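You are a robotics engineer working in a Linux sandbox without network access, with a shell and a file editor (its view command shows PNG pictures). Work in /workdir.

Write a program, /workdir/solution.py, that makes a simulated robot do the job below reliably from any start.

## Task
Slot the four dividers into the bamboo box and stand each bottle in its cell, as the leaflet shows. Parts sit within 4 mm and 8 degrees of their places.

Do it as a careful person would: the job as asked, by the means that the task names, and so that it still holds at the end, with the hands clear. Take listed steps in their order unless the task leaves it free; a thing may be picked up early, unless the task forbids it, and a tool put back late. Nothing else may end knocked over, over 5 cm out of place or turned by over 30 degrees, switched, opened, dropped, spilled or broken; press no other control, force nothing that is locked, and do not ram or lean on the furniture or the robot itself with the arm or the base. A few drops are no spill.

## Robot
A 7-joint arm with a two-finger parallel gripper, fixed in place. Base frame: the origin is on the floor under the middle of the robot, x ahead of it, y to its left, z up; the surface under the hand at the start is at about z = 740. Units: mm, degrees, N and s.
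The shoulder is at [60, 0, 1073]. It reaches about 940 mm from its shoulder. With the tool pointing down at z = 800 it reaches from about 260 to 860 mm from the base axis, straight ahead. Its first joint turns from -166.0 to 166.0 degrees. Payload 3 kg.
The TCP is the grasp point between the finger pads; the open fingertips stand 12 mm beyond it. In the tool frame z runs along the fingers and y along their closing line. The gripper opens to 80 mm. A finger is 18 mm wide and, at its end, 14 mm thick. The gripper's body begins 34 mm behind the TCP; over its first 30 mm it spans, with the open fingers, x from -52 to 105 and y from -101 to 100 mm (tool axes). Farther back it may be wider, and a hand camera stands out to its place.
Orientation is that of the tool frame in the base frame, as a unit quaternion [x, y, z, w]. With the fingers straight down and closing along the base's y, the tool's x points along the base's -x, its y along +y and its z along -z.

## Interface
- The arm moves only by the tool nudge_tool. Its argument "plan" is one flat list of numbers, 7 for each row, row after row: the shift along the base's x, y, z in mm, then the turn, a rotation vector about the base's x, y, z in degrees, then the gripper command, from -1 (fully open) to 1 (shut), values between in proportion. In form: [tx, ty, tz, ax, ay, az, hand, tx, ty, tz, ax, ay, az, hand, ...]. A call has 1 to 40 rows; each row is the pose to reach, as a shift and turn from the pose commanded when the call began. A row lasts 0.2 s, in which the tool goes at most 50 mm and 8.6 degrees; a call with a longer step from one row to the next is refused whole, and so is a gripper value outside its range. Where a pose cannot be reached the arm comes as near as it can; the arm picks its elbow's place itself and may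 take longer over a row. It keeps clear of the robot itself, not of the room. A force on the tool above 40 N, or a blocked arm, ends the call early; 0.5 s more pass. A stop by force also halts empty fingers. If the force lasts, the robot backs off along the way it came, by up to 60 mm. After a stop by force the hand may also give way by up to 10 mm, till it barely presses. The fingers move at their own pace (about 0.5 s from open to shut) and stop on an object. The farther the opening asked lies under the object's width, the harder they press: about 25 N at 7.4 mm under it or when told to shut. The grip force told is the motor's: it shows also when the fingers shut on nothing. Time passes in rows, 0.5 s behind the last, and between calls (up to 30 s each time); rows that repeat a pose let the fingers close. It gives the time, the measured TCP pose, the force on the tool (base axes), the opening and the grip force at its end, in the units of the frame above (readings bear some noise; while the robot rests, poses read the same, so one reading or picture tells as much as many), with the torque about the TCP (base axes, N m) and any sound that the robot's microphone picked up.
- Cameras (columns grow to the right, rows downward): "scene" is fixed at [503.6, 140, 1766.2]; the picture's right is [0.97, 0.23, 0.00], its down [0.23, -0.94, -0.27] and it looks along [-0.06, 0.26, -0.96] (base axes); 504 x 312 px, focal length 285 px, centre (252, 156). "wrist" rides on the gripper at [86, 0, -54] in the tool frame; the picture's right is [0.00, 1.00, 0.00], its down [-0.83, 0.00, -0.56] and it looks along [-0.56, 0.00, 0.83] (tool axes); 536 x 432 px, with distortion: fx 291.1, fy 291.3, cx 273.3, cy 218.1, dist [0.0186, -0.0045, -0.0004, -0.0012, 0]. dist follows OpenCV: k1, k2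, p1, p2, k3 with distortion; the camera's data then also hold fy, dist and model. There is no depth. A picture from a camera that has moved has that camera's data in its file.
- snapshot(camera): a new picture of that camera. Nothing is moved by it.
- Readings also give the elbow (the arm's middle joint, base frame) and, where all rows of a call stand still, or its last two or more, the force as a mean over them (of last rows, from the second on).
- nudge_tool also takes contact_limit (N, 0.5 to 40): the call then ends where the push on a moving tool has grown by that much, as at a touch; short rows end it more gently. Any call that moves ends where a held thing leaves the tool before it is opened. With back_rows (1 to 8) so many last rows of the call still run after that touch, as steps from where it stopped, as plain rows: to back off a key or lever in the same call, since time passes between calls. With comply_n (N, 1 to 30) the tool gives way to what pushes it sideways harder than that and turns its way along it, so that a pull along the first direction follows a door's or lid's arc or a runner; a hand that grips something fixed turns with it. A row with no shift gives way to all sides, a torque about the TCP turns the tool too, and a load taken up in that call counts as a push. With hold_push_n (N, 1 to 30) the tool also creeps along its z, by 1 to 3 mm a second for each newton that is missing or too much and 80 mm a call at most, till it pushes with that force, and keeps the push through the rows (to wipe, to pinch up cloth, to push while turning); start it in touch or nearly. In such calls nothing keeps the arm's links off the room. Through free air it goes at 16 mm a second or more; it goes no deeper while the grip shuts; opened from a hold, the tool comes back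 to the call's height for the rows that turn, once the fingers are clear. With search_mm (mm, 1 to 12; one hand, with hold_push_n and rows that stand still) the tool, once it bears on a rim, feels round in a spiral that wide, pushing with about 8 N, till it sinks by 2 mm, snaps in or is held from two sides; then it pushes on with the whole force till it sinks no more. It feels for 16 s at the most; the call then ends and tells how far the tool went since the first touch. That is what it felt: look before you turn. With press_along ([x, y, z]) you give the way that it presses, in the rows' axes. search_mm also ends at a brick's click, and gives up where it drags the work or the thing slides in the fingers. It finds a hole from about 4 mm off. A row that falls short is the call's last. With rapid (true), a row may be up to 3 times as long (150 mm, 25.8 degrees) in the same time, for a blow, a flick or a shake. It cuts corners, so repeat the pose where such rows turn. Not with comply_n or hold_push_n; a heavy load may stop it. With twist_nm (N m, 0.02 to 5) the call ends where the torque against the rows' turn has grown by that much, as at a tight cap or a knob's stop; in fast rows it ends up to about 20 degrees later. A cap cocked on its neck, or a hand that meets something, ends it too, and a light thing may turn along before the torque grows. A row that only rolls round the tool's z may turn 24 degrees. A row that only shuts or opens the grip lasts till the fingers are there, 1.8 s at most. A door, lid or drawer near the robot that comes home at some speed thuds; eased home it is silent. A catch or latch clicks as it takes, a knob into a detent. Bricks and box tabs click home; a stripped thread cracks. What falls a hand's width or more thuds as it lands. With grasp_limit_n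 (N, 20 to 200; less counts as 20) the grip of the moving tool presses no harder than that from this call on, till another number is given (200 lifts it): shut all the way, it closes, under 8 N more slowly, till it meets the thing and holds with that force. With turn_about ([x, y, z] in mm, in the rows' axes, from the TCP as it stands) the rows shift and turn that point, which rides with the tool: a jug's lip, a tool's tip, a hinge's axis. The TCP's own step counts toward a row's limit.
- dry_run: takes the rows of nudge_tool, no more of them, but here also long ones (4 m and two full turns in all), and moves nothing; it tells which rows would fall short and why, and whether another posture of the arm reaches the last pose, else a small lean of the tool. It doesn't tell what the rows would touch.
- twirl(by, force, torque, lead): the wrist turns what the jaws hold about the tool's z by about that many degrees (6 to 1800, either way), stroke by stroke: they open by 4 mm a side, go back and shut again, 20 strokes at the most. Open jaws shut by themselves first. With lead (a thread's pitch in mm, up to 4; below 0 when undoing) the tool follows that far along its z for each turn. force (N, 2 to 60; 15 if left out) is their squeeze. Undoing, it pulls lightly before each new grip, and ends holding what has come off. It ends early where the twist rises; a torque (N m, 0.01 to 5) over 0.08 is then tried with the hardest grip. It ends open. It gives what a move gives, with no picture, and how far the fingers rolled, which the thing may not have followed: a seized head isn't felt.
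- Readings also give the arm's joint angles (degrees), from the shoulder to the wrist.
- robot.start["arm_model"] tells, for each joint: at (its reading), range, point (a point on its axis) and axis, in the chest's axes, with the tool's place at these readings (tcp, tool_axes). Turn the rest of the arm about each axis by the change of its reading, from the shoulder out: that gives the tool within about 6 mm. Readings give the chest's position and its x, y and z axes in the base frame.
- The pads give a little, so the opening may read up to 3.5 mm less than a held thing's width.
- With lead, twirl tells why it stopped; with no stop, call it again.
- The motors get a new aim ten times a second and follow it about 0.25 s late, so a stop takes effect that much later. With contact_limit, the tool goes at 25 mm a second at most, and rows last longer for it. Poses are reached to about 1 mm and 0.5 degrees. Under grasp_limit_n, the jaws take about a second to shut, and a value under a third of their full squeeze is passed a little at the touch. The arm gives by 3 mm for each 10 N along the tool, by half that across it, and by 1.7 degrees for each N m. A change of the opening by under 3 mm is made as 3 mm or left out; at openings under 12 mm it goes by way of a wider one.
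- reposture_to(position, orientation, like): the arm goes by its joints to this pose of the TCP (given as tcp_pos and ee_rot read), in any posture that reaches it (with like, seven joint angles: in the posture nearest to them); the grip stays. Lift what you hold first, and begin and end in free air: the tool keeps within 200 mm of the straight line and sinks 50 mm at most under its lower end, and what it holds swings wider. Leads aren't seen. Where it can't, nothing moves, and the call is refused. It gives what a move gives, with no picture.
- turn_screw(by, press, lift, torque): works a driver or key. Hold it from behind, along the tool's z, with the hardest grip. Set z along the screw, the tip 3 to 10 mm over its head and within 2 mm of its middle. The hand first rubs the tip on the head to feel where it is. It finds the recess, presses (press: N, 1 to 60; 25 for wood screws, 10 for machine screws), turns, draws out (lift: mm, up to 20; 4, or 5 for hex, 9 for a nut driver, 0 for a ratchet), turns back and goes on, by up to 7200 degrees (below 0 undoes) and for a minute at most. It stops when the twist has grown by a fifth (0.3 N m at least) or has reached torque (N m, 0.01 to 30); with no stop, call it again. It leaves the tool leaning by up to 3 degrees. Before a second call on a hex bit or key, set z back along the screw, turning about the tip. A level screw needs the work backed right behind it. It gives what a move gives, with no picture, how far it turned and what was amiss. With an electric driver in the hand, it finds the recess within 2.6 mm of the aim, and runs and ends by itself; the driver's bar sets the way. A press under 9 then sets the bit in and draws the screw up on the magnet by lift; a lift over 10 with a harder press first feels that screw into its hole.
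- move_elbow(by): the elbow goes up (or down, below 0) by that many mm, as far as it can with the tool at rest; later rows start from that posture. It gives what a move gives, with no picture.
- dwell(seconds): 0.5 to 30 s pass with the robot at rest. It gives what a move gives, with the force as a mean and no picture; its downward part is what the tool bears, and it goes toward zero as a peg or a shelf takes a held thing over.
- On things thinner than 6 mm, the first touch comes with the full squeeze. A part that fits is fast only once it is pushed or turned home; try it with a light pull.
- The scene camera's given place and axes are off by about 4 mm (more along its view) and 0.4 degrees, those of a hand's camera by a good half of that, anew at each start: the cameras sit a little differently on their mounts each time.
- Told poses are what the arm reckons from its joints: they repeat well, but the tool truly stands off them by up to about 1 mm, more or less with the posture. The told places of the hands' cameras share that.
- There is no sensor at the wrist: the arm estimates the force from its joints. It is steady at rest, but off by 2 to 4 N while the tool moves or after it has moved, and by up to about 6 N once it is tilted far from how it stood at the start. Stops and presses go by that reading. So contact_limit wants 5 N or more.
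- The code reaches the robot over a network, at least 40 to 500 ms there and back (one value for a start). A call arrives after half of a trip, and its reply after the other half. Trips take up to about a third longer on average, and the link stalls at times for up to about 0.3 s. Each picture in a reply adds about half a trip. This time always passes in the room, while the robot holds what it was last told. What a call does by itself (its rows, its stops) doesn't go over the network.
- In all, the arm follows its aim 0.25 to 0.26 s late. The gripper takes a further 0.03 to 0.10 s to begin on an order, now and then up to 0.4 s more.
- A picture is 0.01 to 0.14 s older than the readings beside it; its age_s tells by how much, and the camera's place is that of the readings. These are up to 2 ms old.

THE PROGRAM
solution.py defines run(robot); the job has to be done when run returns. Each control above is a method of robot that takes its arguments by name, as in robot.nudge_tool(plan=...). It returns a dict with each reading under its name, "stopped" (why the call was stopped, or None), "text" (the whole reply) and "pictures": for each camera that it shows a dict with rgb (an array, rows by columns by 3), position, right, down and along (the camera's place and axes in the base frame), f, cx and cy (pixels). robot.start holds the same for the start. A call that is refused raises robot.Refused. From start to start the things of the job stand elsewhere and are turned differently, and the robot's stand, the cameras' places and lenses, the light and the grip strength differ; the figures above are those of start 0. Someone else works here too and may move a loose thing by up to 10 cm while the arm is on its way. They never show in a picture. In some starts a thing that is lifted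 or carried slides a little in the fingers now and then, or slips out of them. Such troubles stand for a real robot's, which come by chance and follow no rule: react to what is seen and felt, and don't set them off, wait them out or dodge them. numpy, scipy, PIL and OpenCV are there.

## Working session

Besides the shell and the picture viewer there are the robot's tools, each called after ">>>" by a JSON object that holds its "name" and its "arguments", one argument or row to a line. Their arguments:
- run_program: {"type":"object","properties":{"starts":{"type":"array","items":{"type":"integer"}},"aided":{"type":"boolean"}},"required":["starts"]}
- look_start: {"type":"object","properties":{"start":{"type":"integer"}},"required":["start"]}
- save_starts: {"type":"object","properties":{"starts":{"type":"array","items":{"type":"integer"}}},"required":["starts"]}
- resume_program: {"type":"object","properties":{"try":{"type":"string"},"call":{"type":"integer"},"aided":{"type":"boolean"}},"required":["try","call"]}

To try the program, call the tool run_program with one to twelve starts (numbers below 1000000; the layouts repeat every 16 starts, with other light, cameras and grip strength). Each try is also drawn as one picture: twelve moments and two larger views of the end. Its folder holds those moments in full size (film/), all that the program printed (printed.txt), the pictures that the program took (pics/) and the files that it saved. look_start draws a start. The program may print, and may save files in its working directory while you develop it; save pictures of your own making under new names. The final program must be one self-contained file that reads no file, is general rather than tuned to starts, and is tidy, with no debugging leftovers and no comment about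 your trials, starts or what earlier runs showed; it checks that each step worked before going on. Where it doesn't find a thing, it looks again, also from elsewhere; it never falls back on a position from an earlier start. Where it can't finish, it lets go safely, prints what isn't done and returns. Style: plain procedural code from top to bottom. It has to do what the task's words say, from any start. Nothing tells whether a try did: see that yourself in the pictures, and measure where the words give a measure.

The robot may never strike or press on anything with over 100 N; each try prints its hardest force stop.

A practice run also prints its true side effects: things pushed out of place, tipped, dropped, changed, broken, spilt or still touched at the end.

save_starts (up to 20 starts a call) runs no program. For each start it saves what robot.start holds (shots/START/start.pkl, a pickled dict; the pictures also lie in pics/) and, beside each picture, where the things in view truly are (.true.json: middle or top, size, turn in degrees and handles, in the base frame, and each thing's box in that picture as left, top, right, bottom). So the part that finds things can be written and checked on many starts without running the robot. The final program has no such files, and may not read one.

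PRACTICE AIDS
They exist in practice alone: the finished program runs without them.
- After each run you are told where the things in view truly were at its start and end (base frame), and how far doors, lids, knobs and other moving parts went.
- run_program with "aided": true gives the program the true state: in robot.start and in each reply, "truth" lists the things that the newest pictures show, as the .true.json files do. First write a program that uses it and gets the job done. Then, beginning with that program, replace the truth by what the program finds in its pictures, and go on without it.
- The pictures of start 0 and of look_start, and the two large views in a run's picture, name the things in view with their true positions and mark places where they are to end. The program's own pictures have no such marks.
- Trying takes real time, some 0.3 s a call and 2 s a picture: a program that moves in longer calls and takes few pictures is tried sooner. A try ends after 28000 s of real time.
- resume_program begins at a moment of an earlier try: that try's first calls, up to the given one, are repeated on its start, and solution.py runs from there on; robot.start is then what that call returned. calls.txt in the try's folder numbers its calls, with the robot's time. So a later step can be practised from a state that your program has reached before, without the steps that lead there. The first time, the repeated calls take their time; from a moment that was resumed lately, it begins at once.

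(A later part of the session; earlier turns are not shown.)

```bash
cd /workdir; ls; ls dev | head -100; wc -l src/*.py; cat src/1_things.py
```

```text
dev
pics
runs
shots
solution.py
src
start0
a.png
b.png
ba.py
ba2.py
ba3.py
base.py
build.py
c.png
chk.py
col.py
core0.py
crop.py
dcases.py
drop_tail.py
drops.py
ed.py
ev.sh
hand.py
held.py
lib.py
m2.py
mS.png
mW.png
mkresume.py
mont.py
multi_tail.py
pm.py
rect.py
show.py
slips.py
src_v1
src_v2
src_v3
surv.py
t1.py
t10.py
t11.py
t12.py
t13.py
t14.py
t15.py
t16.py
t17.py
t18.py
t19.py
t2.py
t20.py
t21.py
t22.py
t23.py
t24.py
t25.py
t26.py
t27.py
t28.py
t29.py
t3.py
t30.py
t31.py
t4.py
t5.py
t6.py
t7.py
t8.py
t9.py
tc.py
v.py
wrap.py
  290 src/1_things.py
  419 src/2_sight.py
  153 src/3_arm.py
  595 src/4_job.py
 1457 total
"""Slot four dividers into a bamboo box and stand eight bottles in its cells.

Every thing is modelled as a few blocks. The wrist camera finds a thing roughly
by its colour and exactly by fitting the blocks' edges to the picture. The same
blocks serve to choose grasps that keep the hand clear. Poses are 4 x 4 matrices
in the base frame; a thing's origin is the middle of its foot. Units: mm, degrees.
"""
import functools
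import itertools
from types import SimpleNamespace

import cv2
import numpy as np
from numpy.linalg import inv, norm
from scipy.ndimage import gaussian_filter, gaussian_filter1d
from scipy.spatial.transform import Rotation


class Trouble(Exception):
    """A step did not work out."""


# ---------------------------------------------------------------- poses

def motion(v):
    """The transform for a shift and a rotation vector, six numbers in all."""
    pose = np.eye(4)
    pose[:3, :3] = Rotation.from_rotvec(np.radians(v[3:])).as_matrix()
    pose[:3, 3] = v[:3]
    return pose


def frame(x=0.0, y=0.0, z=0.0, yaw=0.0):
    return motion([x, y, z, 0, 0, yaw])


def turn_of(pose):
    return Rotation.from_matrix(pose[:3, :3]).as_rotvec(degrees=True)


def carry(pose, points):
    return np.asarray(points, float) @ pose[:3, :3].T + pose[:3, 3]


def shifted(pose, x=0.0, y=0.0, z=0.0):
    return frame(x, y, z) @ pose


def turned(pose, rotvec):
    """The pose turned about its own origin and the base's axes."""
    result = motion([0, 0, 0, *rotvec]) @ pose
    result[:3, 3] = pose[:3, 3]
    return result


def apart(a, b):
    """Distance and angle between two poses."""
    return norm(a[:3, 3] - b[:3, 3]), norm(turn_of(a @ inv(b)))


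def heading(pose):
    return np.degrees(np.arctan2(-pose[0, 1], pose[1, 1]))


def wrap(angle):
    return (angle + 180) % 360 - 180


def hand_pose(x, y, z, yaw, pitch=0.0):
    """Fingers down, camera looking towards yaw; pitch swings the fingertips that way."""
    return frame(x, y, z, yaw) @ motion([0, 0, 0, 0, 180 - pitch, 0])


# ---------------------------------------------------------------- the things

TABLE = 740.0
SHOULDER = np.array([60.0, 0.0, 1073.0])
BOX_FLOOR, BOX_RIM, DIVIDER_HEIGHT = 8.0, 38.0, 46.0
GROOVES_X, GROOVE_Y = (-41.0, 16.0, 57.0), -8.0

# Body length, width and height, cap radius and whole height.
BOTTLES = {
    "perfume": (46.7, 46.7, 58.0, 12.0, 88.0),
    "cleanser": (46.7, 46.7, 72.0, 11.1, 98.0),
    "foundation": (46.7, 30.6, 62.0, 10.1, 96.0),
    "sunscreen": (46.7, 30.6, 66.0, 10.6, 90.0),
    "cologne": (46.4, 30.4, 52.0, 11.0, 78.0),
    "hair oil": (46.4, 30.4, 50.0, 8.5, 84.0),
    "red polish": (30.2, 30.2, 44.0, 7.1, 80.0),
    "pink polish": (30.4, 30.4, 44.3, 7.5, 80.0),
}

# The leaflet's plan in its order: x, y and yaw in the box, whose name plate faces -y.
# A bottle's labels are on its two y faces.
PLAN = {
    "long divider": (0.0, GROOVE_Y, 0),
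    "short divider 1": (GROOVES_X[0], 0.0, 90),
    "short divider 2": (GROOVES_X[1], 0.0, 90),
    "short divider 3": (GROOVES_X[2], 0.0, 90),
    "perfume": (-69.5, 20.5, 0),
    "cleanser": (-12.5, 20.5, 0),
    "foundation": (36.5, 20.5, 90),
    "sunscreen": (77.5, 20.5, 90),
    "cologne": (-69.5, -28.5, 0),
    "hair oil": (-12.5, -28.5, 0),
    "red polish": (36.5, -28.5, 0),
    "pink polish": (77.5, -28.5, 0),
}
DIVIDERS = [name for name in PLAN if name not in BOTTLES]
RACK_SLOTS = {name: frame(0, 60 - 40 * k, 8) for k, name in enumerate(DIVIDERS)}
MIDDLES = {name: frame(z=(BOTTLES[name][2] if name in BOTTLES else DIVIDER_HEIGHT) / 2) for name in PLAN}

# How far a fit may take a thing from its rough pose: shifts, then turns.
STANDING = (4, 4, 0.03, 0.01, 0.01, 6)
LOOSE = (3, 3, 3, 2, 2, 3)

# Attitudes to try for a fallen part: all round, and those that give much the same outline.
ATTITUDES = Rotation.random(250, random_state=0).as_rotvec(degrees=True)
QUARTER_TURNS = [motion([0, 0, 0, *turn]) @ frame(yaw=yaw) for yaw in (0, 90) for turn in (
    (0, 0, 0), (180, 0, 0), (90, 0, 0), (-90, 0, 0), (0, 90, 0), (0, -90, 0))]
HALF_TURNS = [motion([0, 0, 0, roll, 0, 0]) @ frame(yaw=yaw) for roll in (0, 180) for yaw in (0, 180)]

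# Hue, its spread, and the ranges of saturation and brightness, with the table as white.
COLOURS = {
    "perfume": (275, 22, 0.22, 1.1, 0.10, 2),
    "cleanser": (112, 34, 0.15, 0.75, 0.15, 2),
    "foundation": (30, 8, 0.22, 0.62, 0.35, 2),
    "sunscreen": (46, 8, 0.42, 1.1, 0.35, 2),
    "cologne": (220, 15, 0.28, 1.1, 0.10, 2),
    "hair oil": (24, 7, 0.56, 1.1, 0.33, 2),
    "red polish": (-1, 10, 0.45, 1.1, 0.12, 2),
    "pink polish": (-18, 22, 0.14, 0.56, 0.35, 2),
    "box": (36, 8, 0.30, 0.90, 0.15, 2),
    "full rack": (24, 8, 0.55, 1.1, 0.06, 0.72),
    **{name: (23, 7, 0.42, 1.1, 0.06, 2) for name in DIVIDERS},
}

# The sheet leans back on its stand. Its coloured spots, in mm on the sheet: the
# plan view at 0.6 of full size, and some bottles in the other drawings.
SHEET = motion([0, 0, 6, -30, 0, 0])
SHEET_SPOTS = [(name, 109 + 0.6 * PLAN[name][0], 45 + 0.6 * PLAN[name][1] + dy)
               for name in BOTTLES for dy in (-8, 8)]
SHEET_SPOTS += [("perfume", -126, 69), ("cleanser", -99, 62), ("cologne", -131, 51),
                ("hair oil", -103, 45), ("cologne", -69, 143), ("hair oil", -50, 136),
                ("perfume", 140, 231), ("cleanser", 158, 229), ("red polish", 67, 134)]


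def block(x0, x1, y0, y1, z0, z1, radius=0.0):
    """Middle, half sizes and edge radius."""
    return [(x0 + x1) / 2, (y0 + y1) / 2, (z0 + z1) / 2,
            abs(x1 - x0) / 2, abs(y1 - y0) / 2, abs(z1 - z0) / 2, radius]


def spans(half, cuts, width):
    """What is left of -half..half between cuts of that width."""
    ends = [-half] + [c + s * width / 2 for c in cuts for s in (-1, 1)] + [half]
    return list(zip(ends[::2], ends[1::2]))


def build_shapes():
    box = [block(-105.5, 105.5, -56.5, 56.5, 0, BOX_FLOOR)]
    for s in (-1, 1):
        box.append(block(-105.5, 105.5, s * 51, s * 56.5, 0, BOX_RIM))
        box.append(block(s * 100, s * 105.5, -56.5, 56.5, 0, BOX_RIM))
        for width, top in ((6, BOX_RIM - 3.5), (8.7, BOX_RIM)):
            box += [block(a, b, s * 46.5, s * 56.5, 0, top) for a, b in spans(100, GROOVES_X, width)]
            box += [block(s * 95.5, s * 105.5, a, b, 0, top) for a, b in spans(51, [GROOVE_Y], width)]
    half, top = DIVIDER_HEIGHT / 2, DIVIDER_HEIGHT
    short = [block(-50, 50, -2.5, 2.5, half, top)]
    long = [block(-99, 99, -2.5, 2.5, 0, half)]
    for taper, cut in ((0, 3.5), (1.5, 0)):
        short += [block(a + taper, b - taper, -2.5, 2.5, cut, top - 3.5 + cut) for a, b in spans(50, [GROOVE_Y], 6)]
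        long += [block(a + taper, b - taper, -2.5, 2.5, 3.5 - cut, top - cut) for a, b in spans(99, GROOVES_X, 6)]
    shapes = {name: long if name == "long divider" else short for name in DIVIDERS}
    shapes["box"] = box
    shapes["rack"] = [block(-60, 60, -85, 85, 0, 8)] + [
        block(-40, 40, slot[1, 3] + s * 3, slot[1, 3] + s * 8, 0, 20)
        for slot in RACK_SLOTS.values() for s in (-1, 1)]
    shapes["full rack"] = [np.add(b, [*RACK_SLOTS[name][:3, 3], 0, 0, 0, 0])
                           for name in DIVIDERS for b in shapes[name]]
    shapes["leaflet"] = [block(-215, 215, -3, 130, -5, 302)]
    for name, (length, width, body, cap, height) in BOTTLES.items():
        shapes[name] = [block(-length / 2, length / 2, -width / 2, width / 2, 0, body, 5),
                        block(-cap, cap, -cap, cap, body, height, cap)]
    return {name: np.array(blocks, float) for name, blocks in shapes.items()}


def resting(name, turn):
    """The part turned about its middle, and set on the floor of its frame."""
    pose = turn @ inv(MIDDLES[name])
    return shifted(pose, z=-carry(pose, SKINS[name])[:, 2].min())


def laid(name, pose):
    """The nearest pose in which the part lies flat on the table."""
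    rests = [resting(name, motion([0, 0, 0, 90, 0, 0]) @ frame(yaw=yaw))
             for yaw in range(0, 360, 90 if name in BOTTLES else 180)]
    rest = max(rests, key=lambda rest: rest[2, :3] @ pose[2, :3])
    return frame(*(pose @ MIDDLES[name])[:2, 3], TABLE, heading(pose @ inv(rest))) @ rest


def stands(pose):
    return pose[2, 2] > 0.7


def level(pose):
    """How far a fit may take a thing that rests on the table, in its own six directions."""
    up = np.abs(pose[2, :3])
    return *(4.03 - 4 * up), *(0.01 + 6 * up)


def finger_blocks(opening):
    steps = ((9, 0, 14, -8, 12), (10, 3, 20, -21, -8), (11, 6, 27, -34, -21))
    return np.array([block(-x, x, s * (opening / 2 + y0), s * (opening / 2 + y1), z0, z1)
                     for x, y0, y1, z0, z1 in steps for s in (-1, 1)])


def depth_outside(points, blocks):
    """Distance of each point from the nearest block, negative inside."""
    radius = blocks[:, 6]
    q = np.abs(points[:, None] - blocks[:, :3]) - blocks[:, 3:6]
    side = q[..., :2] + radius[:, None]
    side = norm(np.maximum(side, 0), axis=2) + np.minimum(side.max(2), 0) - radius
    q = np.stack([side, q[..., 2]], 2)
    return (norm(np.maximum(q, 0), axis=2) + np.minimum(q.max(2), 0)).min(1)


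def edge_samples(blocks):
    """Points along the true edges: place, direction, both face normals, radius, is-cap."""
    rows, axes = [], np.eye(3)
    for b, k, s1, s2 in itertools.product(blocks, range(3), (-1, 1), (-1, 1)):
        half, radius = b[3:6], b[6]
        is_cap = radius >= half[0]
        if is_cap and k != 2:
            continue
        n1, n2 = s1 * axes[(k + 1) % 3], s2 * axes[(k + 2) % 3]
        reach = half[k] - (3 if is_cap else radius + 1.5)
        for t in np.linspace(-reach, reach, max(5 if half[k] == 2.5 else 3, int(reach / 1.6))):
            place = b[:3] + (n1 + n2) * (half - radius) + t * axes[k]
            rows.append([*place, *axes[k], *n1, *n2, radius, is_cap])
    rows = np.array(rows)
    across = 0.3 * (rows[:, 6:9] - rows[:, 9:12])
    free = np.minimum(depth_outside(rows[:, :3] + across, blocks),
                      depth_outside(rows[:, :3] - across, blocks)) > 0.1
    return rows[free | (rows[:, 12] > 0)]


def bottle_marks(name):
    """More edge points of a bottle: round the top and the foot of its cap, and round its labels."""
    length, width, body, cap, height = BOTTLES[name]
    x, y, z = np.eye(3)
    rows = []
    for angle in np.radians(np.arange(0, 360, 15)):
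        out = np.cos(angle) * x + np.sin(angle) * y
        rows.append([*((cap - 1.5) * out + (height - 1.5) * z), *np.cross(z, out), *out, *z, 1.5, 1])
        rows.append([*(cap * out + body * z), *np.cross(z, out), *out, *out, 0, 1])
    half = (length / 2 - 5.4) * x, 9 * z
    for face, side, (along, across) in itertools.product((y, -y), (-1, 1), (half, half[::-1])):
        for t in np.linspace(-0.8, 0.8, int(norm(along) / 2)):
            place = width / 2 * face + 0.533 * body * z + side * across + t * along
            rows.append([*place, *along / norm(along), *face, *face, 0, 1])
    return np.array(rows)


def surface_points(blocks, step):
    points = []
    for b in blocks:
        grid = np.array(list(itertools.product(
            *[np.linspace(-1, 1, int(np.ceil(2 * h / step)) + 1) for h in b[3:6]])))
        points.append(b[:3] + grid[np.abs(grid).max(1) == 1] * b[3:6])
    return np.vstack(points)


@functools.cache
def finger_points(opening):
    return surface_points(finger_blocks(opening), 5)


SHAPES = build_shapes()
SKINS = {name: surface_points(SHAPES[name], 12) for name in PLAN}
EDGES = {name: edge_samples(SHAPES[name]) for name in COLOURS}
EDGES.update({name: np.vstack([EDGES[name], bottle_marks(name)]) for name in BOTTLES})
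HAND_POINTS = np.vstack([
    surface_points(np.array([block(-21, 21, -102, 102, -50, -34),
                             block(-52, -21, -19, 19, -50, -34),
                             block(68, 107, -16, 16, -60, -40)]), 8),
    surface_points(np.array([block(-21, 21, -102, 102, -100, -50),
                             block(-52, 107, -19, 19, -90, -60),
                             block(-50, 70, -90, 90, -160, -105),
                             block(-50, 50, -50, 50, -260, -160)]), 25)])
```

```bash
cd /workdir; cat src/2_sight.py
```

```text
# ---------------------------------------------------------------- pictures

def make_view(picture, camera, hand, opening):
    """A white-balanced picture with what is known of the camera and the hand."""
    rgb = picture["rgb"].astype(np.float32)
    some = rgb[::4, ::4].reshape(-1, 3)
    top = some.max(1)
    pale = some[(top - some.min(1) <= 0.3 * top) & (top < 253)]
    white = np.median(pale[pale.sum(1) >= np.percentile(pale.sum(1), 55)], axis=0)
    rgb /= np.maximum(white, 1)
    smooth = cv2.GaussianBlur(rgb, (0, 0), 0.6)
    dy, dx = np.gradient(smooth, axis=(0, 1)) / (0.15 + gaussian_filter(rgb.mean(2), 1.5))[..., None]
    slopes = np.dstack([(dx * dx).sum(2), (dx * dy).sum(2), (dy * dy).sum(2)])
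    return {"rgb": rgb, "hsv": cv2.cvtColor(smooth, cv2.COLOR_RGB2HSV), "slopes": slopes,
            "camera": camera, "hand": hand, "opening": opening, "tints": {},
            "focal": np.array([picture["f"], picture.get("fy", picture["f"])]),
            "centre": np.array([picture["cx"], picture["cy"]]),
            "dist": picture.get("dist", np.zeros(5))}


def project(view, points, camera=None):
    """Pixel positions of points in the base frame."""
    p = carry(inv(view["camera"] if camera is None else camera), points)
    depth = np.maximum(p[..., 2], 1e-3)
    x, y = np.clip(p[..., 0] / depth, -3, 3), np.clip(p[..., 1] / depth, -3, 3)
    k1, k2, p1, p2, k3 = view["dist"]
    r2 = x * x + y * y
    gain = 1 + r2 * (k1 + np.minimum(r2, 2) * (k2 + r2 * k3))
    return view["centre"] + view["focal"] * np.stack(
        [x * gain + 2 * p1 * x * y + p2 * (r2 + 2 * x * x),
         y * gain + 2 * p2 * x * y + p1 * (r2 + 2 * y * y)], -1)


def sample(image, pixels):
    """Values at a 2-D array of pixel positions; zero beyond the picture."""
    pixels = pixels.astype(np.float32)
    return cv2.remap(image, pixels[..., 0], pixels[..., 1], cv2.INTER_LINEAR)


def blank(view, layers, pose, blocks):
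    for b in blocks:
        corners = project(view, carry(pose, surface_points([b], 1000)))
        cv2.fillConvexPoly(layers, cv2.convexHull(corners.astype(np.int32)), 0)


def tint(view, name):
    """Two layers: how much each pixel has the thing's colour, and whether it counts."""
    colour = COLOURS[name]
    if colour not in view["tints"]:
        hue, spread, sat0, sat1, val0, val1 = colour
        h, s, v = cv2.split(view["hsv"])
        like = np.exp(-(wrap(h - hue) / spread) ** 4)
        washed = 0.5 * like * np.clip(0.5 + (s - 0.6 * sat0) / 0.06, 0, 1) * (s < sat1) * (v > val0) * (name in BOTTLES)
        for margin in (s - sat0, sat1 - s, v - val0, val1 - v):
            like *= np.clip(0.5 + margin / 0.1, 0, 1)
        view["tints"][colour] = np.dstack([np.maximum(like, washed), np.ones_like(like)])
        blank(view, view["tints"][colour], view["hand"], finger_blocks(view["opening"]))
    return view["tints"][colour]


def unexplained(view, name, others):
    """The view's tint, with the leaflet and the other brown things left out of count."""
    layers = tint(view, name).copy()
    for other in others.keys() & {"leaflet", "hair oil", *DIVIDERS}:
        blank(view, layers, others[other], SHAPES[other] + [0, 0, 0, 1.5, 1.5, 1.5, 0])
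    return layers


def hidden(eye, points, pose, blocks, grow):
    """Which points have one of the blocks, grown by so much, between them and the eye."""
    back = inv(pose)
    start = carry(back, eye)
    rays = (carry(back, points) - start)[:, None]
    rays = np.where(np.abs(rays) < 1e-9, 1e-9, rays)
    half = blocks[:, 3:6] + np.reshape(grow, (-1, 1))
    a, b = (blocks[:, :3] - half - start) / rays, (blocks[:, :3] + half - start) / rays
    enter, leave = np.minimum(a, b).max(2), np.maximum(a, b).min(2)
    return ((enter < leave) & (enter < 1) & (leave > 0)).any(1)


def visible_edges(view, name, pose, others):
    """Edge points that the camera sees, in the thing's frame, with their direction, the way
    out of the thing, and whether its colour ends there."""
    edges, blocks = EDGES[name], SHAPES[name]
    eye = view["camera"][:3, 3]
    n1, n2, radius = edges[:, 6:9], edges[:, 9:12], edges[:, 12:13]
    to_eye = carry(inv(pose), eye) - edges[:, :3]
    a, b = (to_eye * n1).sum(1, keepdims=True), (to_eye * n2).sum(1, keepdims=True)
    far = np.hypot(a, b) + 1e-9
    rim = ((a > radius) != (b > radius))[:, 0]
    crease = ((a > 0) & (b > 0) & (radius == 0))[:, 0]
    outward = (np.abs(b) * n1 + np.abs(a) * n2 + radius * (a * n1 + b * n2) / far) / far
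    outward /= norm(outward, axis=1, keepdims=True) + 1e-9
    local = edges[:, :3] + radius * outward
    points = carry(pose, local)
    pixels = project(view, points)
    keep = (rim | crease) & (pixels > 5).all(1) & (pixels < np.array(view["rgb"].shape[1::-1]) - 6).all(1)
    covers = [(pose, blocks, -0.1 - 0.32 * blocks[:, 6]),
              (view["hand"], finger_blocks(view["opening"]), 0.5)]
    covers += [(at, SHAPES[other], 0.8) for other, at in others.items()]
    for at, cover, grow in covers:
        keep[keep] = ~hidden(eye, points[keep], at, cover, grow)
    beyond = 3 * carry(pose, local + 3 * outward)[keep] - 2 * eye
    outline = rim[keep] & (edges[keep, 13] == 0) & ~hidden(eye, beyond, pose, blocks, -0.32 * blocks[:, 6])
    return local[keep], edges[keep, 3:6], outward[keep], outline


# ---------------------------------------------------------------- finding things

def outline_scores(views, name, pose, others, shifts):
    """For each shift of the pose: its colour just inside the outline less that outside."""
    sums = np.zeros((2, len(shifts), 2))
    for view in views:
        local, _, outward, outline = visible_edges(view, name, pose, others)
        if outline.sum() < 8:
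            continue
        stride = 1 + outline.sum() // 60
        local, outward = local[outline][::stride], outward[outline][::stride]
        for side, depth in ((0, -2.5), (0, -7), (1, 4)):
            points = carry(pose, local + depth * outward)
            sums[side] += sample(tint(view, name), project(view, points + shifts[:, None])).sum(1)
    inside, outside = sums[..., 0] / (sums[..., 1] + [[10], [5]])
    return inside - outside


def edge_scores(views, name, pose, others, shifts):
    """For each shift of the pose: how strong the pictures' edges are along the thing's own."""
    total, count = np.zeros(len(shifts)), 10
    for view in views:
        local, direction, _, _ = visible_edges(view, name, pose, others)
        if len(local) == 0:
            continue
        stride = 1 + len(local) // 400
        points = carry(pose, local[::stride])
        along = project(view, carry(pose, (local + direction)[::stride])) - project(view, points)
        x, y = (along / (norm(along, axis=1, keepdims=True) + 1e-9)).T
        slopes = sample(view["slopes"], project(view, points + shifts[:, None]))
        across = np.sqrt(np.abs((slopes * np.stack([y * y, -2 * x * y, x * x], 1)).sum(2)))
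        total += (across / (across + 0.05)).sum(1)
        count += len(points)
    return total / count


def best_pose(score, pose, shift, turn, steps, plane=None):
    """Try a grid of shifts and turns in a plane (level, if none is given).
    Gives the best pose and its score."""
    plane = frame(*carry(pose, (0, 0, 25))) if plane is None else plane
    line = np.linspace(-shift, shift, steps[0])
    shifts = np.array([(x, y, 0) for x in line for y in line]) @ plane[:3, :3].T
    best = (pose, -1.0)
    for angle in np.linspace(-turn, turn, steps[1]) if steps[1] > 1 else [0]:
        trial = plane @ frame(yaw=angle) @ inv(plane) @ pose
        scores = score(trial, shifts)
        if scores.max() > best[1]:
            best = (shifted(trial, *shifts[scores.argmax()]), scores.max())
    return best


def home_in(views, name, pose, others, shift, turn, plane=None):
    """Rough pose of a thing by its colour, within so much of a guess, and the score."""
    def score(trial, shifts):
        return outline_scores(views, name, trial, others, shifts)

    step = min(15 if name in BOTTLES and plane is None else 6, turn)
    pose, _ = best_pose(score, pose, shift, turn, (11, 2 * int(turn / step) + 1), plane)
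    pose, _ = best_pose(score, pose, max(shift / 3, 3), step, (7, 5), plane)
    return best_pose(score, pose, 2, step / 3, (5, 5), plane)


def sweep(views, probes, yaws, count, centre, radius):
    """The best poses round the centre for a pattern of probes: colour, point, weight."""
    line = np.arange(-radius - 200, radius + 200, 5.0)
    xs, ys = np.meshgrid(centre[0] + line, centre[1] + line)
    maps = {}
    for name, z in {(name, point[2]) for name, point, _ in probes}:
        points = np.dstack([xs, ys, np.full_like(xs, TABLE + z)])
        total = sum(sample(tint(view, name), project(view, points)) for view in views)
        maps[name, z] = gaussian_filter(total[..., 0] / np.maximum(total[..., 1], 1), 0.7)
    best, best_yaw = np.zeros_like(xs), np.zeros_like(xs)
    for yaw in yaws:
        cells = np.rint(carry(frame(yaw=yaw), [p[1] for p in probes])[:, 1::-1] / 5).astype(int)
        score = sum(weight * np.roll(maps[name, point[2]], -cell, (0, 1))
                    for (name, point, weight), cell in zip(probes, cells))
        best, best_yaw = np.maximum(score, best), np.where(score > best, yaw, best_yaw)
    best[np.hypot(xs - centre[0], ys - centre[1]) > radius] = 0
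    poses = []
    while len(poses) < count and best.max() > 0.05:
        k = np.unravel_index(best.argmax(), best.shape)
        poses.append(frame(xs[k], ys[k], TABLE, best_yaw[k]))
        best[np.hypot(xs - xs[k], ys - ys[k]) < 35] = 0
    return poses


def likely_spots(views, name, centre, radius):
    """Places on the table where a patch of the thing's colour and shape shows."""
    if name in BOTTLES:
        height, blocks = BOTTLES[name][2] - 12, SHAPES[name][:1]
    else:
        height, blocks = 32 if name == "box" else 40, SHAPES[name]
    line = np.arange(-160, 161, 5.0)
    points = np.array([(x, y, height) for x in line for y in line])
    depth = depth_outside(points, blocks)
    probes = []
    for part, weight in ((points[depth < 0], 1), (points[(depth > 20) & (depth < 30)], -0.8)):
        part = part[np.random.default_rng(0).permutation(len(part))[:32]]
        probes += [(name, point, weight / len(part)) for point in part]
    if name in BOTTLES:
        return sweep(views, probes, range(0, 180, 45), 3 + int(radius / 80), centre, radius)
    return sweep(views, probes, range(0, 360, 6), 3, centre, radius)


def find_leaflet(views):
    """Pose of the sheet, from its coloured spots, and how well it agrees."""
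    sheet = frame(-109, -22, 0) @ SHEET
    probes = [(name, carry(sheet, (x, 0, z)), 1 / len(SHEET_SPOTS)) for name, x, z in SHEET_SPOTS]

    def score(trial, shifts):
        sums = sum(sample(tint(view, name), project(view, carry(trial, point) + shifts[None]))[0]
                   for view in views for name, point, _ in probes)
        return sums[:, 0] / (sums[:, 1] + 10)

    found = [best_pose(score, pose, 8, 8, (9, 9))
             for pose in sweep(views, probes, range(0, 360, 6), 3, SHOULDER, 1100)]
    pose, value = max(found, key=lambda f: f[1], default=(frame(), 0))
    return pose @ sheet, 0.8 * value


def match_edges(view, name, pose, others, reach):
    """Pair the model's edge points with the picture's edges within reach (pixels)."""
    local, direction, outward, outline = visible_edges(view, name, pose, others)
    if len(local) == 0:
        return local, np.zeros((0, 2)), np.zeros((0, 2)), np.zeros(0)
    pixels = project(view, carry(pose, local))
    along = project(view, carry(pose, local + direction)) - pixels
    along /= norm(along, axis=1, keepdims=True) + 1e-9
    normal = along[:, ::-1] * [1, -1]
    out = project(view, carry(pose, local + outward)) - pixels
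    normal[(normal * out).sum(1) < 0] *= -1
    steps = np.arange(-reach - 2.5, reach + 2.6, 0.5)
    lines = pixels[:, None] + steps[:, None] * normal[:, None]
    lines = np.clip(lines, 1.5, np.array(view["rgb"].shape[1::-1]) - 2.5)
    profile = sum(sample(view["rgb"], lines + k * along[:, None]) for k in (-1.2, 0, 1.2)) / 3
    slope = norm(gaussian_filter1d(profile, 1.5, axis=1, order=1), axis=2)
    slope /= 0.15 + gaussian_filter1d(profile.mean(2), 3, axis=1)
    like = sample(tint(view, name), lines)[..., 0]
    ending = np.clip(np.roll(like, 5, 1) - np.roll(like, -5, 1), 0, 1)
    merit = slope * np.exp(-0.5 * (steps / reach) ** 2) * np.where(outline[:, None], 0.25 + ending, 1)
    merit *= (slope >= np.roll(slope, 1, 1)) & (slope >= np.roll(slope, -1, 1)) & (np.abs(steps) <= reach)
    row, k = np.arange(len(local)), np.clip(merit.argmax(1), 1, len(steps) - 2)
    before, peak, after = (slope[row, k + d] for d in (-1, 0, 1))
    offset = steps[k] + np.clip(0.25 * (before - after) / np.minimum(before - 2 * peak + after, -1e-9), -1, 1)
    weight = np.clip((peak - 0.008) / 0.035, 0, 1) * (merit[row, k] > 0)
    return local, pixels + offset[:, None] * normal, normal, weight


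def fit(views, name, pose, others, leeway, reaches=(5, 3.5, 2.5, 2), mount_leeway=None, pivot=(0, 0, 0)):
    """Fit the thing's edges to the pictures. leeway says how far the pose may be off in each
    of its own six directions; with mount_leeway the camera's mount is fitted as well.
    Gives the pose, the share of edge points that agree, and the mount's change."""
    spread = np.array([*leeway, *(mount_leeway or ())], float)
    cameras = [view["camera"] for view in views]
    x = np.zeros(len(spread))

    def unpack(x):
        return pose @ frame(*pivot) @ motion(x[:6]) @ inv(frame(*pivot)), motion(x[6:]) if mount_leeway else np.eye(4)

    def errors(x):
        at, mount = unpack(x)
        return np.concatenate([((project(view, carry(at, local), camera @ mount) - found) * normal).sum(1)
                               for view, camera, (local, found, normal, _) in zip(views, cameras, matches)])

    for reach in reaches:
        at, mount = unpack(x)
        matches = [match_edges({**view, "camera": camera @ mount}, name, at, others, reach)
                   for view, camera in zip(views, cameras)]
        strength = np.concatenate([m[3] for m in matches])
        error = errors(x)
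        slopes = np.array([errors(x + 1e-3 * e) - error for e in np.eye(len(x))]).T / 1e-3
        step = np.zeros(len(x))
        for scale in (0.6, 0.4, 0.25, 0.25):
            weight = strength / (1 + ((error + slopes @ step) / (scale * reach)) ** 2) ** 2
            step = -np.linalg.solve(slopes.T @ (slopes * weight[:, None]) + np.diag(spread ** -2),
                                    slopes.T @ (weight * error) + x / spread ** 2)
        x = x + step
    agree = (np.abs(errors(x)) < 1.1) & (strength > 0.3)
    at, mount = unpack(x)
    return at, agree.sum() / (len(agree) + 5), mount


def refit(views, name, guess, others, leeway, shift, turn, plane=None):
    """Fit from the guess and from the best pose of a fine grid round it, so that a neighbouring
    edge is not taken for the right one. Gives the pose and the share of edges that agree."""
    def score(trial, shifts):
        return edge_scores(views, name, trial, others, shifts)

    step, turn_step = (1.5, 6) if name in BOTTLES else (1, 1)
    grid, _ = best_pose(score, guess, shift, turn, (2 * int(shift / step) + 1, 2 * int(turn / turn_step) + 1), plane)
    fits = [fit(views, name, start, others, leeway)[:2] for start in (guess, grid)]
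    return max(fits, key=lambda f: f[1] * score(f[0], np.zeros((1, 3)))[0])


def label_vote(views, name, pose, others):
    """Above zero if a square bottle's y faces are pale in the middle, below if its x faces are."""
    width, body = BOTTLES[name][1:3]
    patch = [(x, width / 2, 0.533 * body + z) for z in (-13, 13, -5, 0, 5) for x in (-6, 0, 6)]
    vote = 0
    for view, quarter in itertools.product(views, range(4)):
        face = pose @ frame(yaw=90 * quarter)
        eye, points = view["camera"][:3, 3], carry(face, patch)
        pixels = project(view, points)[None]
        saturation = sample(view["hsv"], pixels)[0, :, 1]
        covered = any(hidden(eye, points, at, SHAPES[other], 1).any() for other, at in others.items())
        if not covered and sample(tint(view, name), pixels)[0, :, 1].min() > 0.9:
            facing = (eye - points[10]) @ face[:3, 1] / norm(eye - points[10])
            paler = 0.82 - saturation[6:].mean() / (saturation[:6].mean() + 0.01)
            vote += (-1) ** quarter * max(facing - 0.15, 0) * np.clip(paler, -0.12, 0.12)
    return vote


def notch_vote(views, name, pose, others):
    """How much a divider's notches, where that pose has them, stand out from the wood on either side."""
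    notches, foot = (GROOVES_X, 26) if name == "long divider" else ([GROOVE_Y], 2)
    vote = 0
    for view, x in itertools.product(views, notches):
        eye = view["camera"][:3, 3]
        facing = carry(inv(pose), eye)[1] / norm(eye - pose[:3, 3])
        points = carry(pose, [[(x + dx, 2.5 * np.sign(facing), foot + z) for z in range(0, 19, 3)] for dx in (0, -7, 7)])
        shows = sample(tint(view, name), project(view, points))[..., 1].min(0) > 0.9
        for other, at in others.items():
            shows &= ~hidden(eye, points[0], at, SHAPES[other], 0.5)
        rgb = sample(view["rgb"], project(view, points))
        contrast = norm(rgb[1:] - rgb[0], axis=2).min(0) / (0.1 + rgb.mean((0, 2)))
        vote += np.minimum(contrast, 0.5)[shows].sum() * min(abs(facing) / 0.3, 1)
    return vote


def colour_share(views, name, pose, others):
    """How well the thing's colour fills its outline in the pictures."""
    return outline_scores(views, name, pose, others, np.zeros((1, 3)))[0]


def sharpen(views, name, rough, others):
    """Exact pose of a resting thing from its rough one, and how well it agrees with the pictures."""
    grid = (6, 1) if name not in BOTTLES else (9, 90 if stands(rough) else 12)
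    pose, share = refit(views, name, rough, others, level(rough), *grid)
    if name in BOTTLES and BOTTLES[name][0] == BOTTLES[name][1] and stands(pose):
        quarters = [pose @ frame(yaw=yaw) for yaw in (0, 90, 180, 270)]
        pose = min(quarters, key=lambda q: apart(q, rough)[1] / 5e4 - label_vote(views, name, q, others))
        pose, share, _ = fit(views, name, pose, others, level(pose))
    return pose, share * colour_share(views, name, pose, others)


def search(views, name, others, centre, radius):
    """Best pose of a thing that stands on the table within the radius, and how well it agrees."""
    rough = [home_in(views, name, spot, others, *((15, 90) if name in BOTTLES else (25, 18)))
             for spot in likely_spots(views, name, centre, radius)
             if name not in BOTTLES or elbow_room(spot, others) > 8]
    rough.sort(key=lambda r: -r[1])
    found = [sharpen(views, name, pose, others) for pose, score in rough[:3] if score > 0.6 * rough[0][1]]
    return max(found, key=lambda f: f[1], default=(None, 0))


def colour_peaks(views, name, others, centre, radius, count):
    """Points over the table where the views agree on the part's colour."""
    line = np.arange(-radius, radius, 8.0)
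    points = np.stack(np.meshgrid(centre[0] + line, centre[1] + line, TABLE + np.arange(3, 130, 8.0)), -1)
    sums = sum(sample(unexplained(view, name, others), project(view, points.reshape(len(line), -1, 3))) for view in views)
    filled = gaussian_filter((sums[..., 0] / np.maximum(sums[..., 1], 2)).reshape(points.shape[:3]) ** 2, 1.4)
    peaks = []
    for _ in range(count):
        peaks.append(points.reshape(-1, 3)[filled.argmax()])
        filled[norm(points - peaks[-1], axis=-1) < 50] = 0
    return peaks


def search_anyhow(views, name, others, centre, radius):
    """Best pose of a fallen part at any height and in any attitude, and how well it agrees."""
    middle = MIDDLES[name]
    grid = np.array(list(itertools.product((-2, -1, 0, 1, 2), repeat=3)))

    def best_of(poses, step):
        scores = [outline_scores(views, name, pose @ inv(middle), others, step * grid) for pose in poses]
        found = [(shifted(pose, *step * grid[s.argmax()]), s.max()) for pose, s in zip(poses, scores)]
        return sorted(found, key=lambda f: -f[1])

    rough = []
    for peak in colour_peaks(views, name, others, centre, radius, 2 if name in BOTTLES else 4):
        rough += best_of([motion([*peak, *turn]) for turn in ATTITUDES], 7)[:3]
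    found = []
    for pose, _ in sorted(rough, key=lambda f: -f[1])[:4 if name in BOTTLES else 8]:
        for turn, step in ((10, 6), (10, 3), (5, 3), (3, 1.5)):
            pose = best_of([turned(pose, turn * way) for way in grid if abs(way).max() < 2], step)[0][0]
        for alike in QUARTER_TURNS if name in BOTTLES else HALF_TURNS:
            at, share, _ = fit(views, name, pose @ alike @ inv(middle), others, (4, 4, 4, 6, 6, 6),
                               (7, 5, 3.5, 2.5, 2), pivot=middle[:3, 3])
            if min(gaps(carry(at, SKINS[name]), others).values()) > -7:
                found.append((at, share * colour_share(views, name, at, others)))
    return max(found, key=lambda f: f[1], default=(None, 0))


def gaps(points, others):
    """The least distance between the points and the table, and each thing near them."""
    result = {"table": points[:, 2].min() - TABLE}
    for name, pose in others.items():
        local, blocks = carry(inv(pose), points), SHAPES[name]
        low, high = (blocks[:, :3] - blocks[:, 3:6]).min(0), (blocks[:, :3] + blocks[:, 3:6]).max(0)
        near = local[((local > low - 20) & (local < high + 20)).all(1)]
        if len(near):
            result[name] = depth_outside(near, blocks).min()
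    return result


def elbow_room(pose, others):
    """How far a spot on the table is from the other things."""
    column = pose[:3, 3] + [[0, 0, 4], [0, 0, 35]]
    return min((depth_outside(carry(inv(at), column), SHAPES[other]).min()
                for other, at in others.items()), default=1000)
```

```bash
cd /workdir; cat src/3_arm.py
```

```text
# ---------------------------------------------------------------- the arm

CRUISE = TABLE + 210


def bearing(pose):
    """Distance and direction of a pose from the shoulder, seen from above."""
    x, y = pose[:2, 3] - SHOULDER[:2]
    return np.hypot(x, y), np.degrees(np.arctan2(y, x))


def roll_of(hand):
    """The wrist's roll for an upright hand; its joint turns freely from about -119 to 209."""
    return wrap(heading(hand) - bearing(hand)[1] - 45) + 45


def wrist_of(hand):
    """With the elbow up: the wrist's distance from the shoulder, how far the hand is bent down
    from the forearm, and how far its roll is from the middle of its range."""
    axis = hand[:3, 2]
    forearm = flange = hand[:3, 3] - 207 * axis - SHOULDER
    for _ in range(2):
        out = forearm - (forearm @ axis) * axis
        wrist = flange - 88 * out / (norm(out) + 1e-9)
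        stretch, across = norm(wrist), norm(wrist[:2])
        corner = np.arccos(min((stretch ** 2 + 393 ** 2 - 327 ** 2) / (2 * 393 * stretch), 1))
        slope = np.arctan2(wrist[2], across) - corner - np.radians(12)
        forearm, below = (np.array([*np.cos(a) * wrist[:2] / across, np.sin(a)]) for a in (slope, slope - np.pi / 2))
    x, y = forearm @ hand[:3, :2]
    roll = roll_of(hand) + wrap(np.degrees(np.arctan2(-y, -x)) - roll_of(hand))
    return stretch, np.degrees(np.arcsin(axis @ below)), max(abs(roll - 45), abs(roll_of(hand) - 45))


def reachable(hand):
    stretch, bend, roll = wrist_of(hand)
    return 250 < stretch < (713 if roll < 164 else 660) and bend > 0 and roll < 185


def cruising(job, hand):
    return shifted(hand, z=max(job.cruise - hand[2, 3], 0))


def viewpoint(job, hand):
    """The pose at cruising height, drawn back along the fingers if the arm reaches there."""
    back = cruising(job, hand @ frame(z=max((job.cruise - hand[2, 3]) / hand[2, 2], -210)))
    return back if reachable(back) else cruising(job, hand)


def drawn_in(job, hand):
    """The pose at cruising height, upright and near enough to the robot for the hand to turn freely."""
    pitch = np.degrees(np.arcsin(np.clip(hand[2, 0], -0.31, 0.31)))
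    hand = cruising(job, hand_pose(*hand[:3, 3], heading(hand), -pitch))
    sheet = job.poses.get("leaflet")
    while bearing(hand)[0] > 700 or (
            sheet is not None and bearing(hand)[0] > 400 and carry(inv(sheet), hand[:3, 3])[1] > -190):
        hand = shifted(hand, *(10 * (SHOULDER[:2] - hand[:2, 3]) / bearing(hand)[0]))
    return hand


def take_reading(job, reading):
    job.reading = reading
    job.hand = frame(*reading["tcp_pos"])
    job.hand[:3, :3] = Rotation.from_quat(reading["ee_rot"]).as_matrix()


def step_between(a, b):
    return np.array([*(b[:3, 3] - a[:3, 3]), *turn_of(b @ inv(a))])


def stepped(pose, step):
    return shifted(turned(pose, step[3:]), *step[:3])


def nudge(job, rows, **options):
    """Send rows. The next ones start from job.aim, which follows the noisy readings only part way."""
    plan = [float(value) for row in rows for value in (*row, 1 - job.opening / 40)]
    take_reading(job, job.robot.nudge_tool(plan=plan, **options))
    aim = stepped(job.aim, rows[-1])
    miss = step_between(aim, job.hand)
    job.aim = job.hand if job.reading["stopped"] or norm(miss) > 2.5 else stepped(aim, 0.35 * miss)
    dbg('move', np.round(rows[-1], 1), 'err', vec(inv(aim) @ job.hand), 'F', job.reading['force'], np.round(job.reading['joint angles']).astype(int), 'w', job.reading['width'], (job.reading['stopped'] or '')[:60]) #dbg
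    if job.held and job.reading["width"] < job.held_width - 2.5:
        job.poses[job.held] = job.hand @ job.in_hand
        lose(job, job.held)
        job.held = None
        raise Trouble("it slipped out of the fingers")


def set_opening(job, opening):
    job.opening = opening
    nudge(job, [np.zeros(6)])


def move(job, target, pace=30):
    """Go straight to the target through free air, by about pace mm a row."""
    step = step_between(job.aim, target)
    count = min(int(max(norm(step[:3]) / pace, norm(step[3:]) / 5.5)) + 1, 40)
    shares = np.arange(1, count + 1) / count
    nudge(job, np.outer(shares ** 2 * (3 - 2 * shares), step))
    distance, angle = apart(job.hand, target)
    if job.reading["stopped"] or distance > 8 or angle > 5:
        raise Trouble(f"the arm did not get there ({job.reading['stopped'] or 'out of reach'})")


def feel_down(job, target, pace, sway=(0, 0, 0), slack=0):
    """Go gently to the target, swaying to and fro on the way. False if a touch stopped it farther off than slack."""
    step = step_between(job.aim, target)
    count = min(int(max(norm(step[:3]) / pace, norm(step[3:]) / 3)) + 1, 40)
    rows = np.outer(np.arange(1, count + 1) / count, step)
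    rows[:-1, :3] += np.outer(np.sin(np.arange(1, count) * np.pi / 3), sway)
    nudge(job, rows, contact_limit=9)
    short = apart(job.hand, target)[0]
    if not job.reading["stopped"] and short > 8:
        raise Trouble("the arm did not get there (out of reach)")
    return not job.reading["stopped"] or short < slack


def rise(job):
    """Straight up to cruising height, slowly at first."""
    if job.hand[2, 3] < TABLE + 110:
        move(job, shifted(job.aim, z=35), pace=6)
    if job.hand[2, 3] < job.cruise - 5:
        move(job, cruising(job, job.aim))


def mind_elbow(job):
    """Raise the elbow if it has wandered sideways, where the shoulder would run out of turn."""
    lift, twist = np.radians(job.reading["joint angles"][1:3])
    if abs(np.sin(lift) * np.sin(twist)) > 0.2:
        dbg('ELBOW', job.reading["joint angles"], job.reading["elbow"]) #dbg
        take_reading(job, job.robot.move_elbow(by=200))
        dbg('ELBOW after', job.reading["joint angles"], job.reading["elbow"], vec(inv(job.aim) @ job.hand), job.reading['width']) #dbg


def travel(job, target):
    """Up, over everything and round within the wrist's range, to a pose at cruising height."""
    rise(job)
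    joint = -job.reading["joint angles"][6]
    roll = joint + wrap(roll_of(job.hand) - joint)
    turn = roll_of(target) - roll + wrap(bearing(target)[1] - bearing(job.hand)[1])
    stops = []
    if abs(turn) > 12 or apart(job.hand, target)[0] > 120:
        first, last = drawn_in(job, job.hand), drawn_in(job, target)
        count = int(abs(turn) / 150) + 1
        stops = [first] + [shifted(turned(first, [0, 0, turn * k / count]),
                                   *((last - first)[:3, 3] * k / count)) for k in range(1, count)] + [last]
    for stop in stops + [target]:
        distance, angle = apart(job.hand, stop)
        if distance > 3 or angle > 1.5:
            move(job, stop)
            mind_elbow(job)
```

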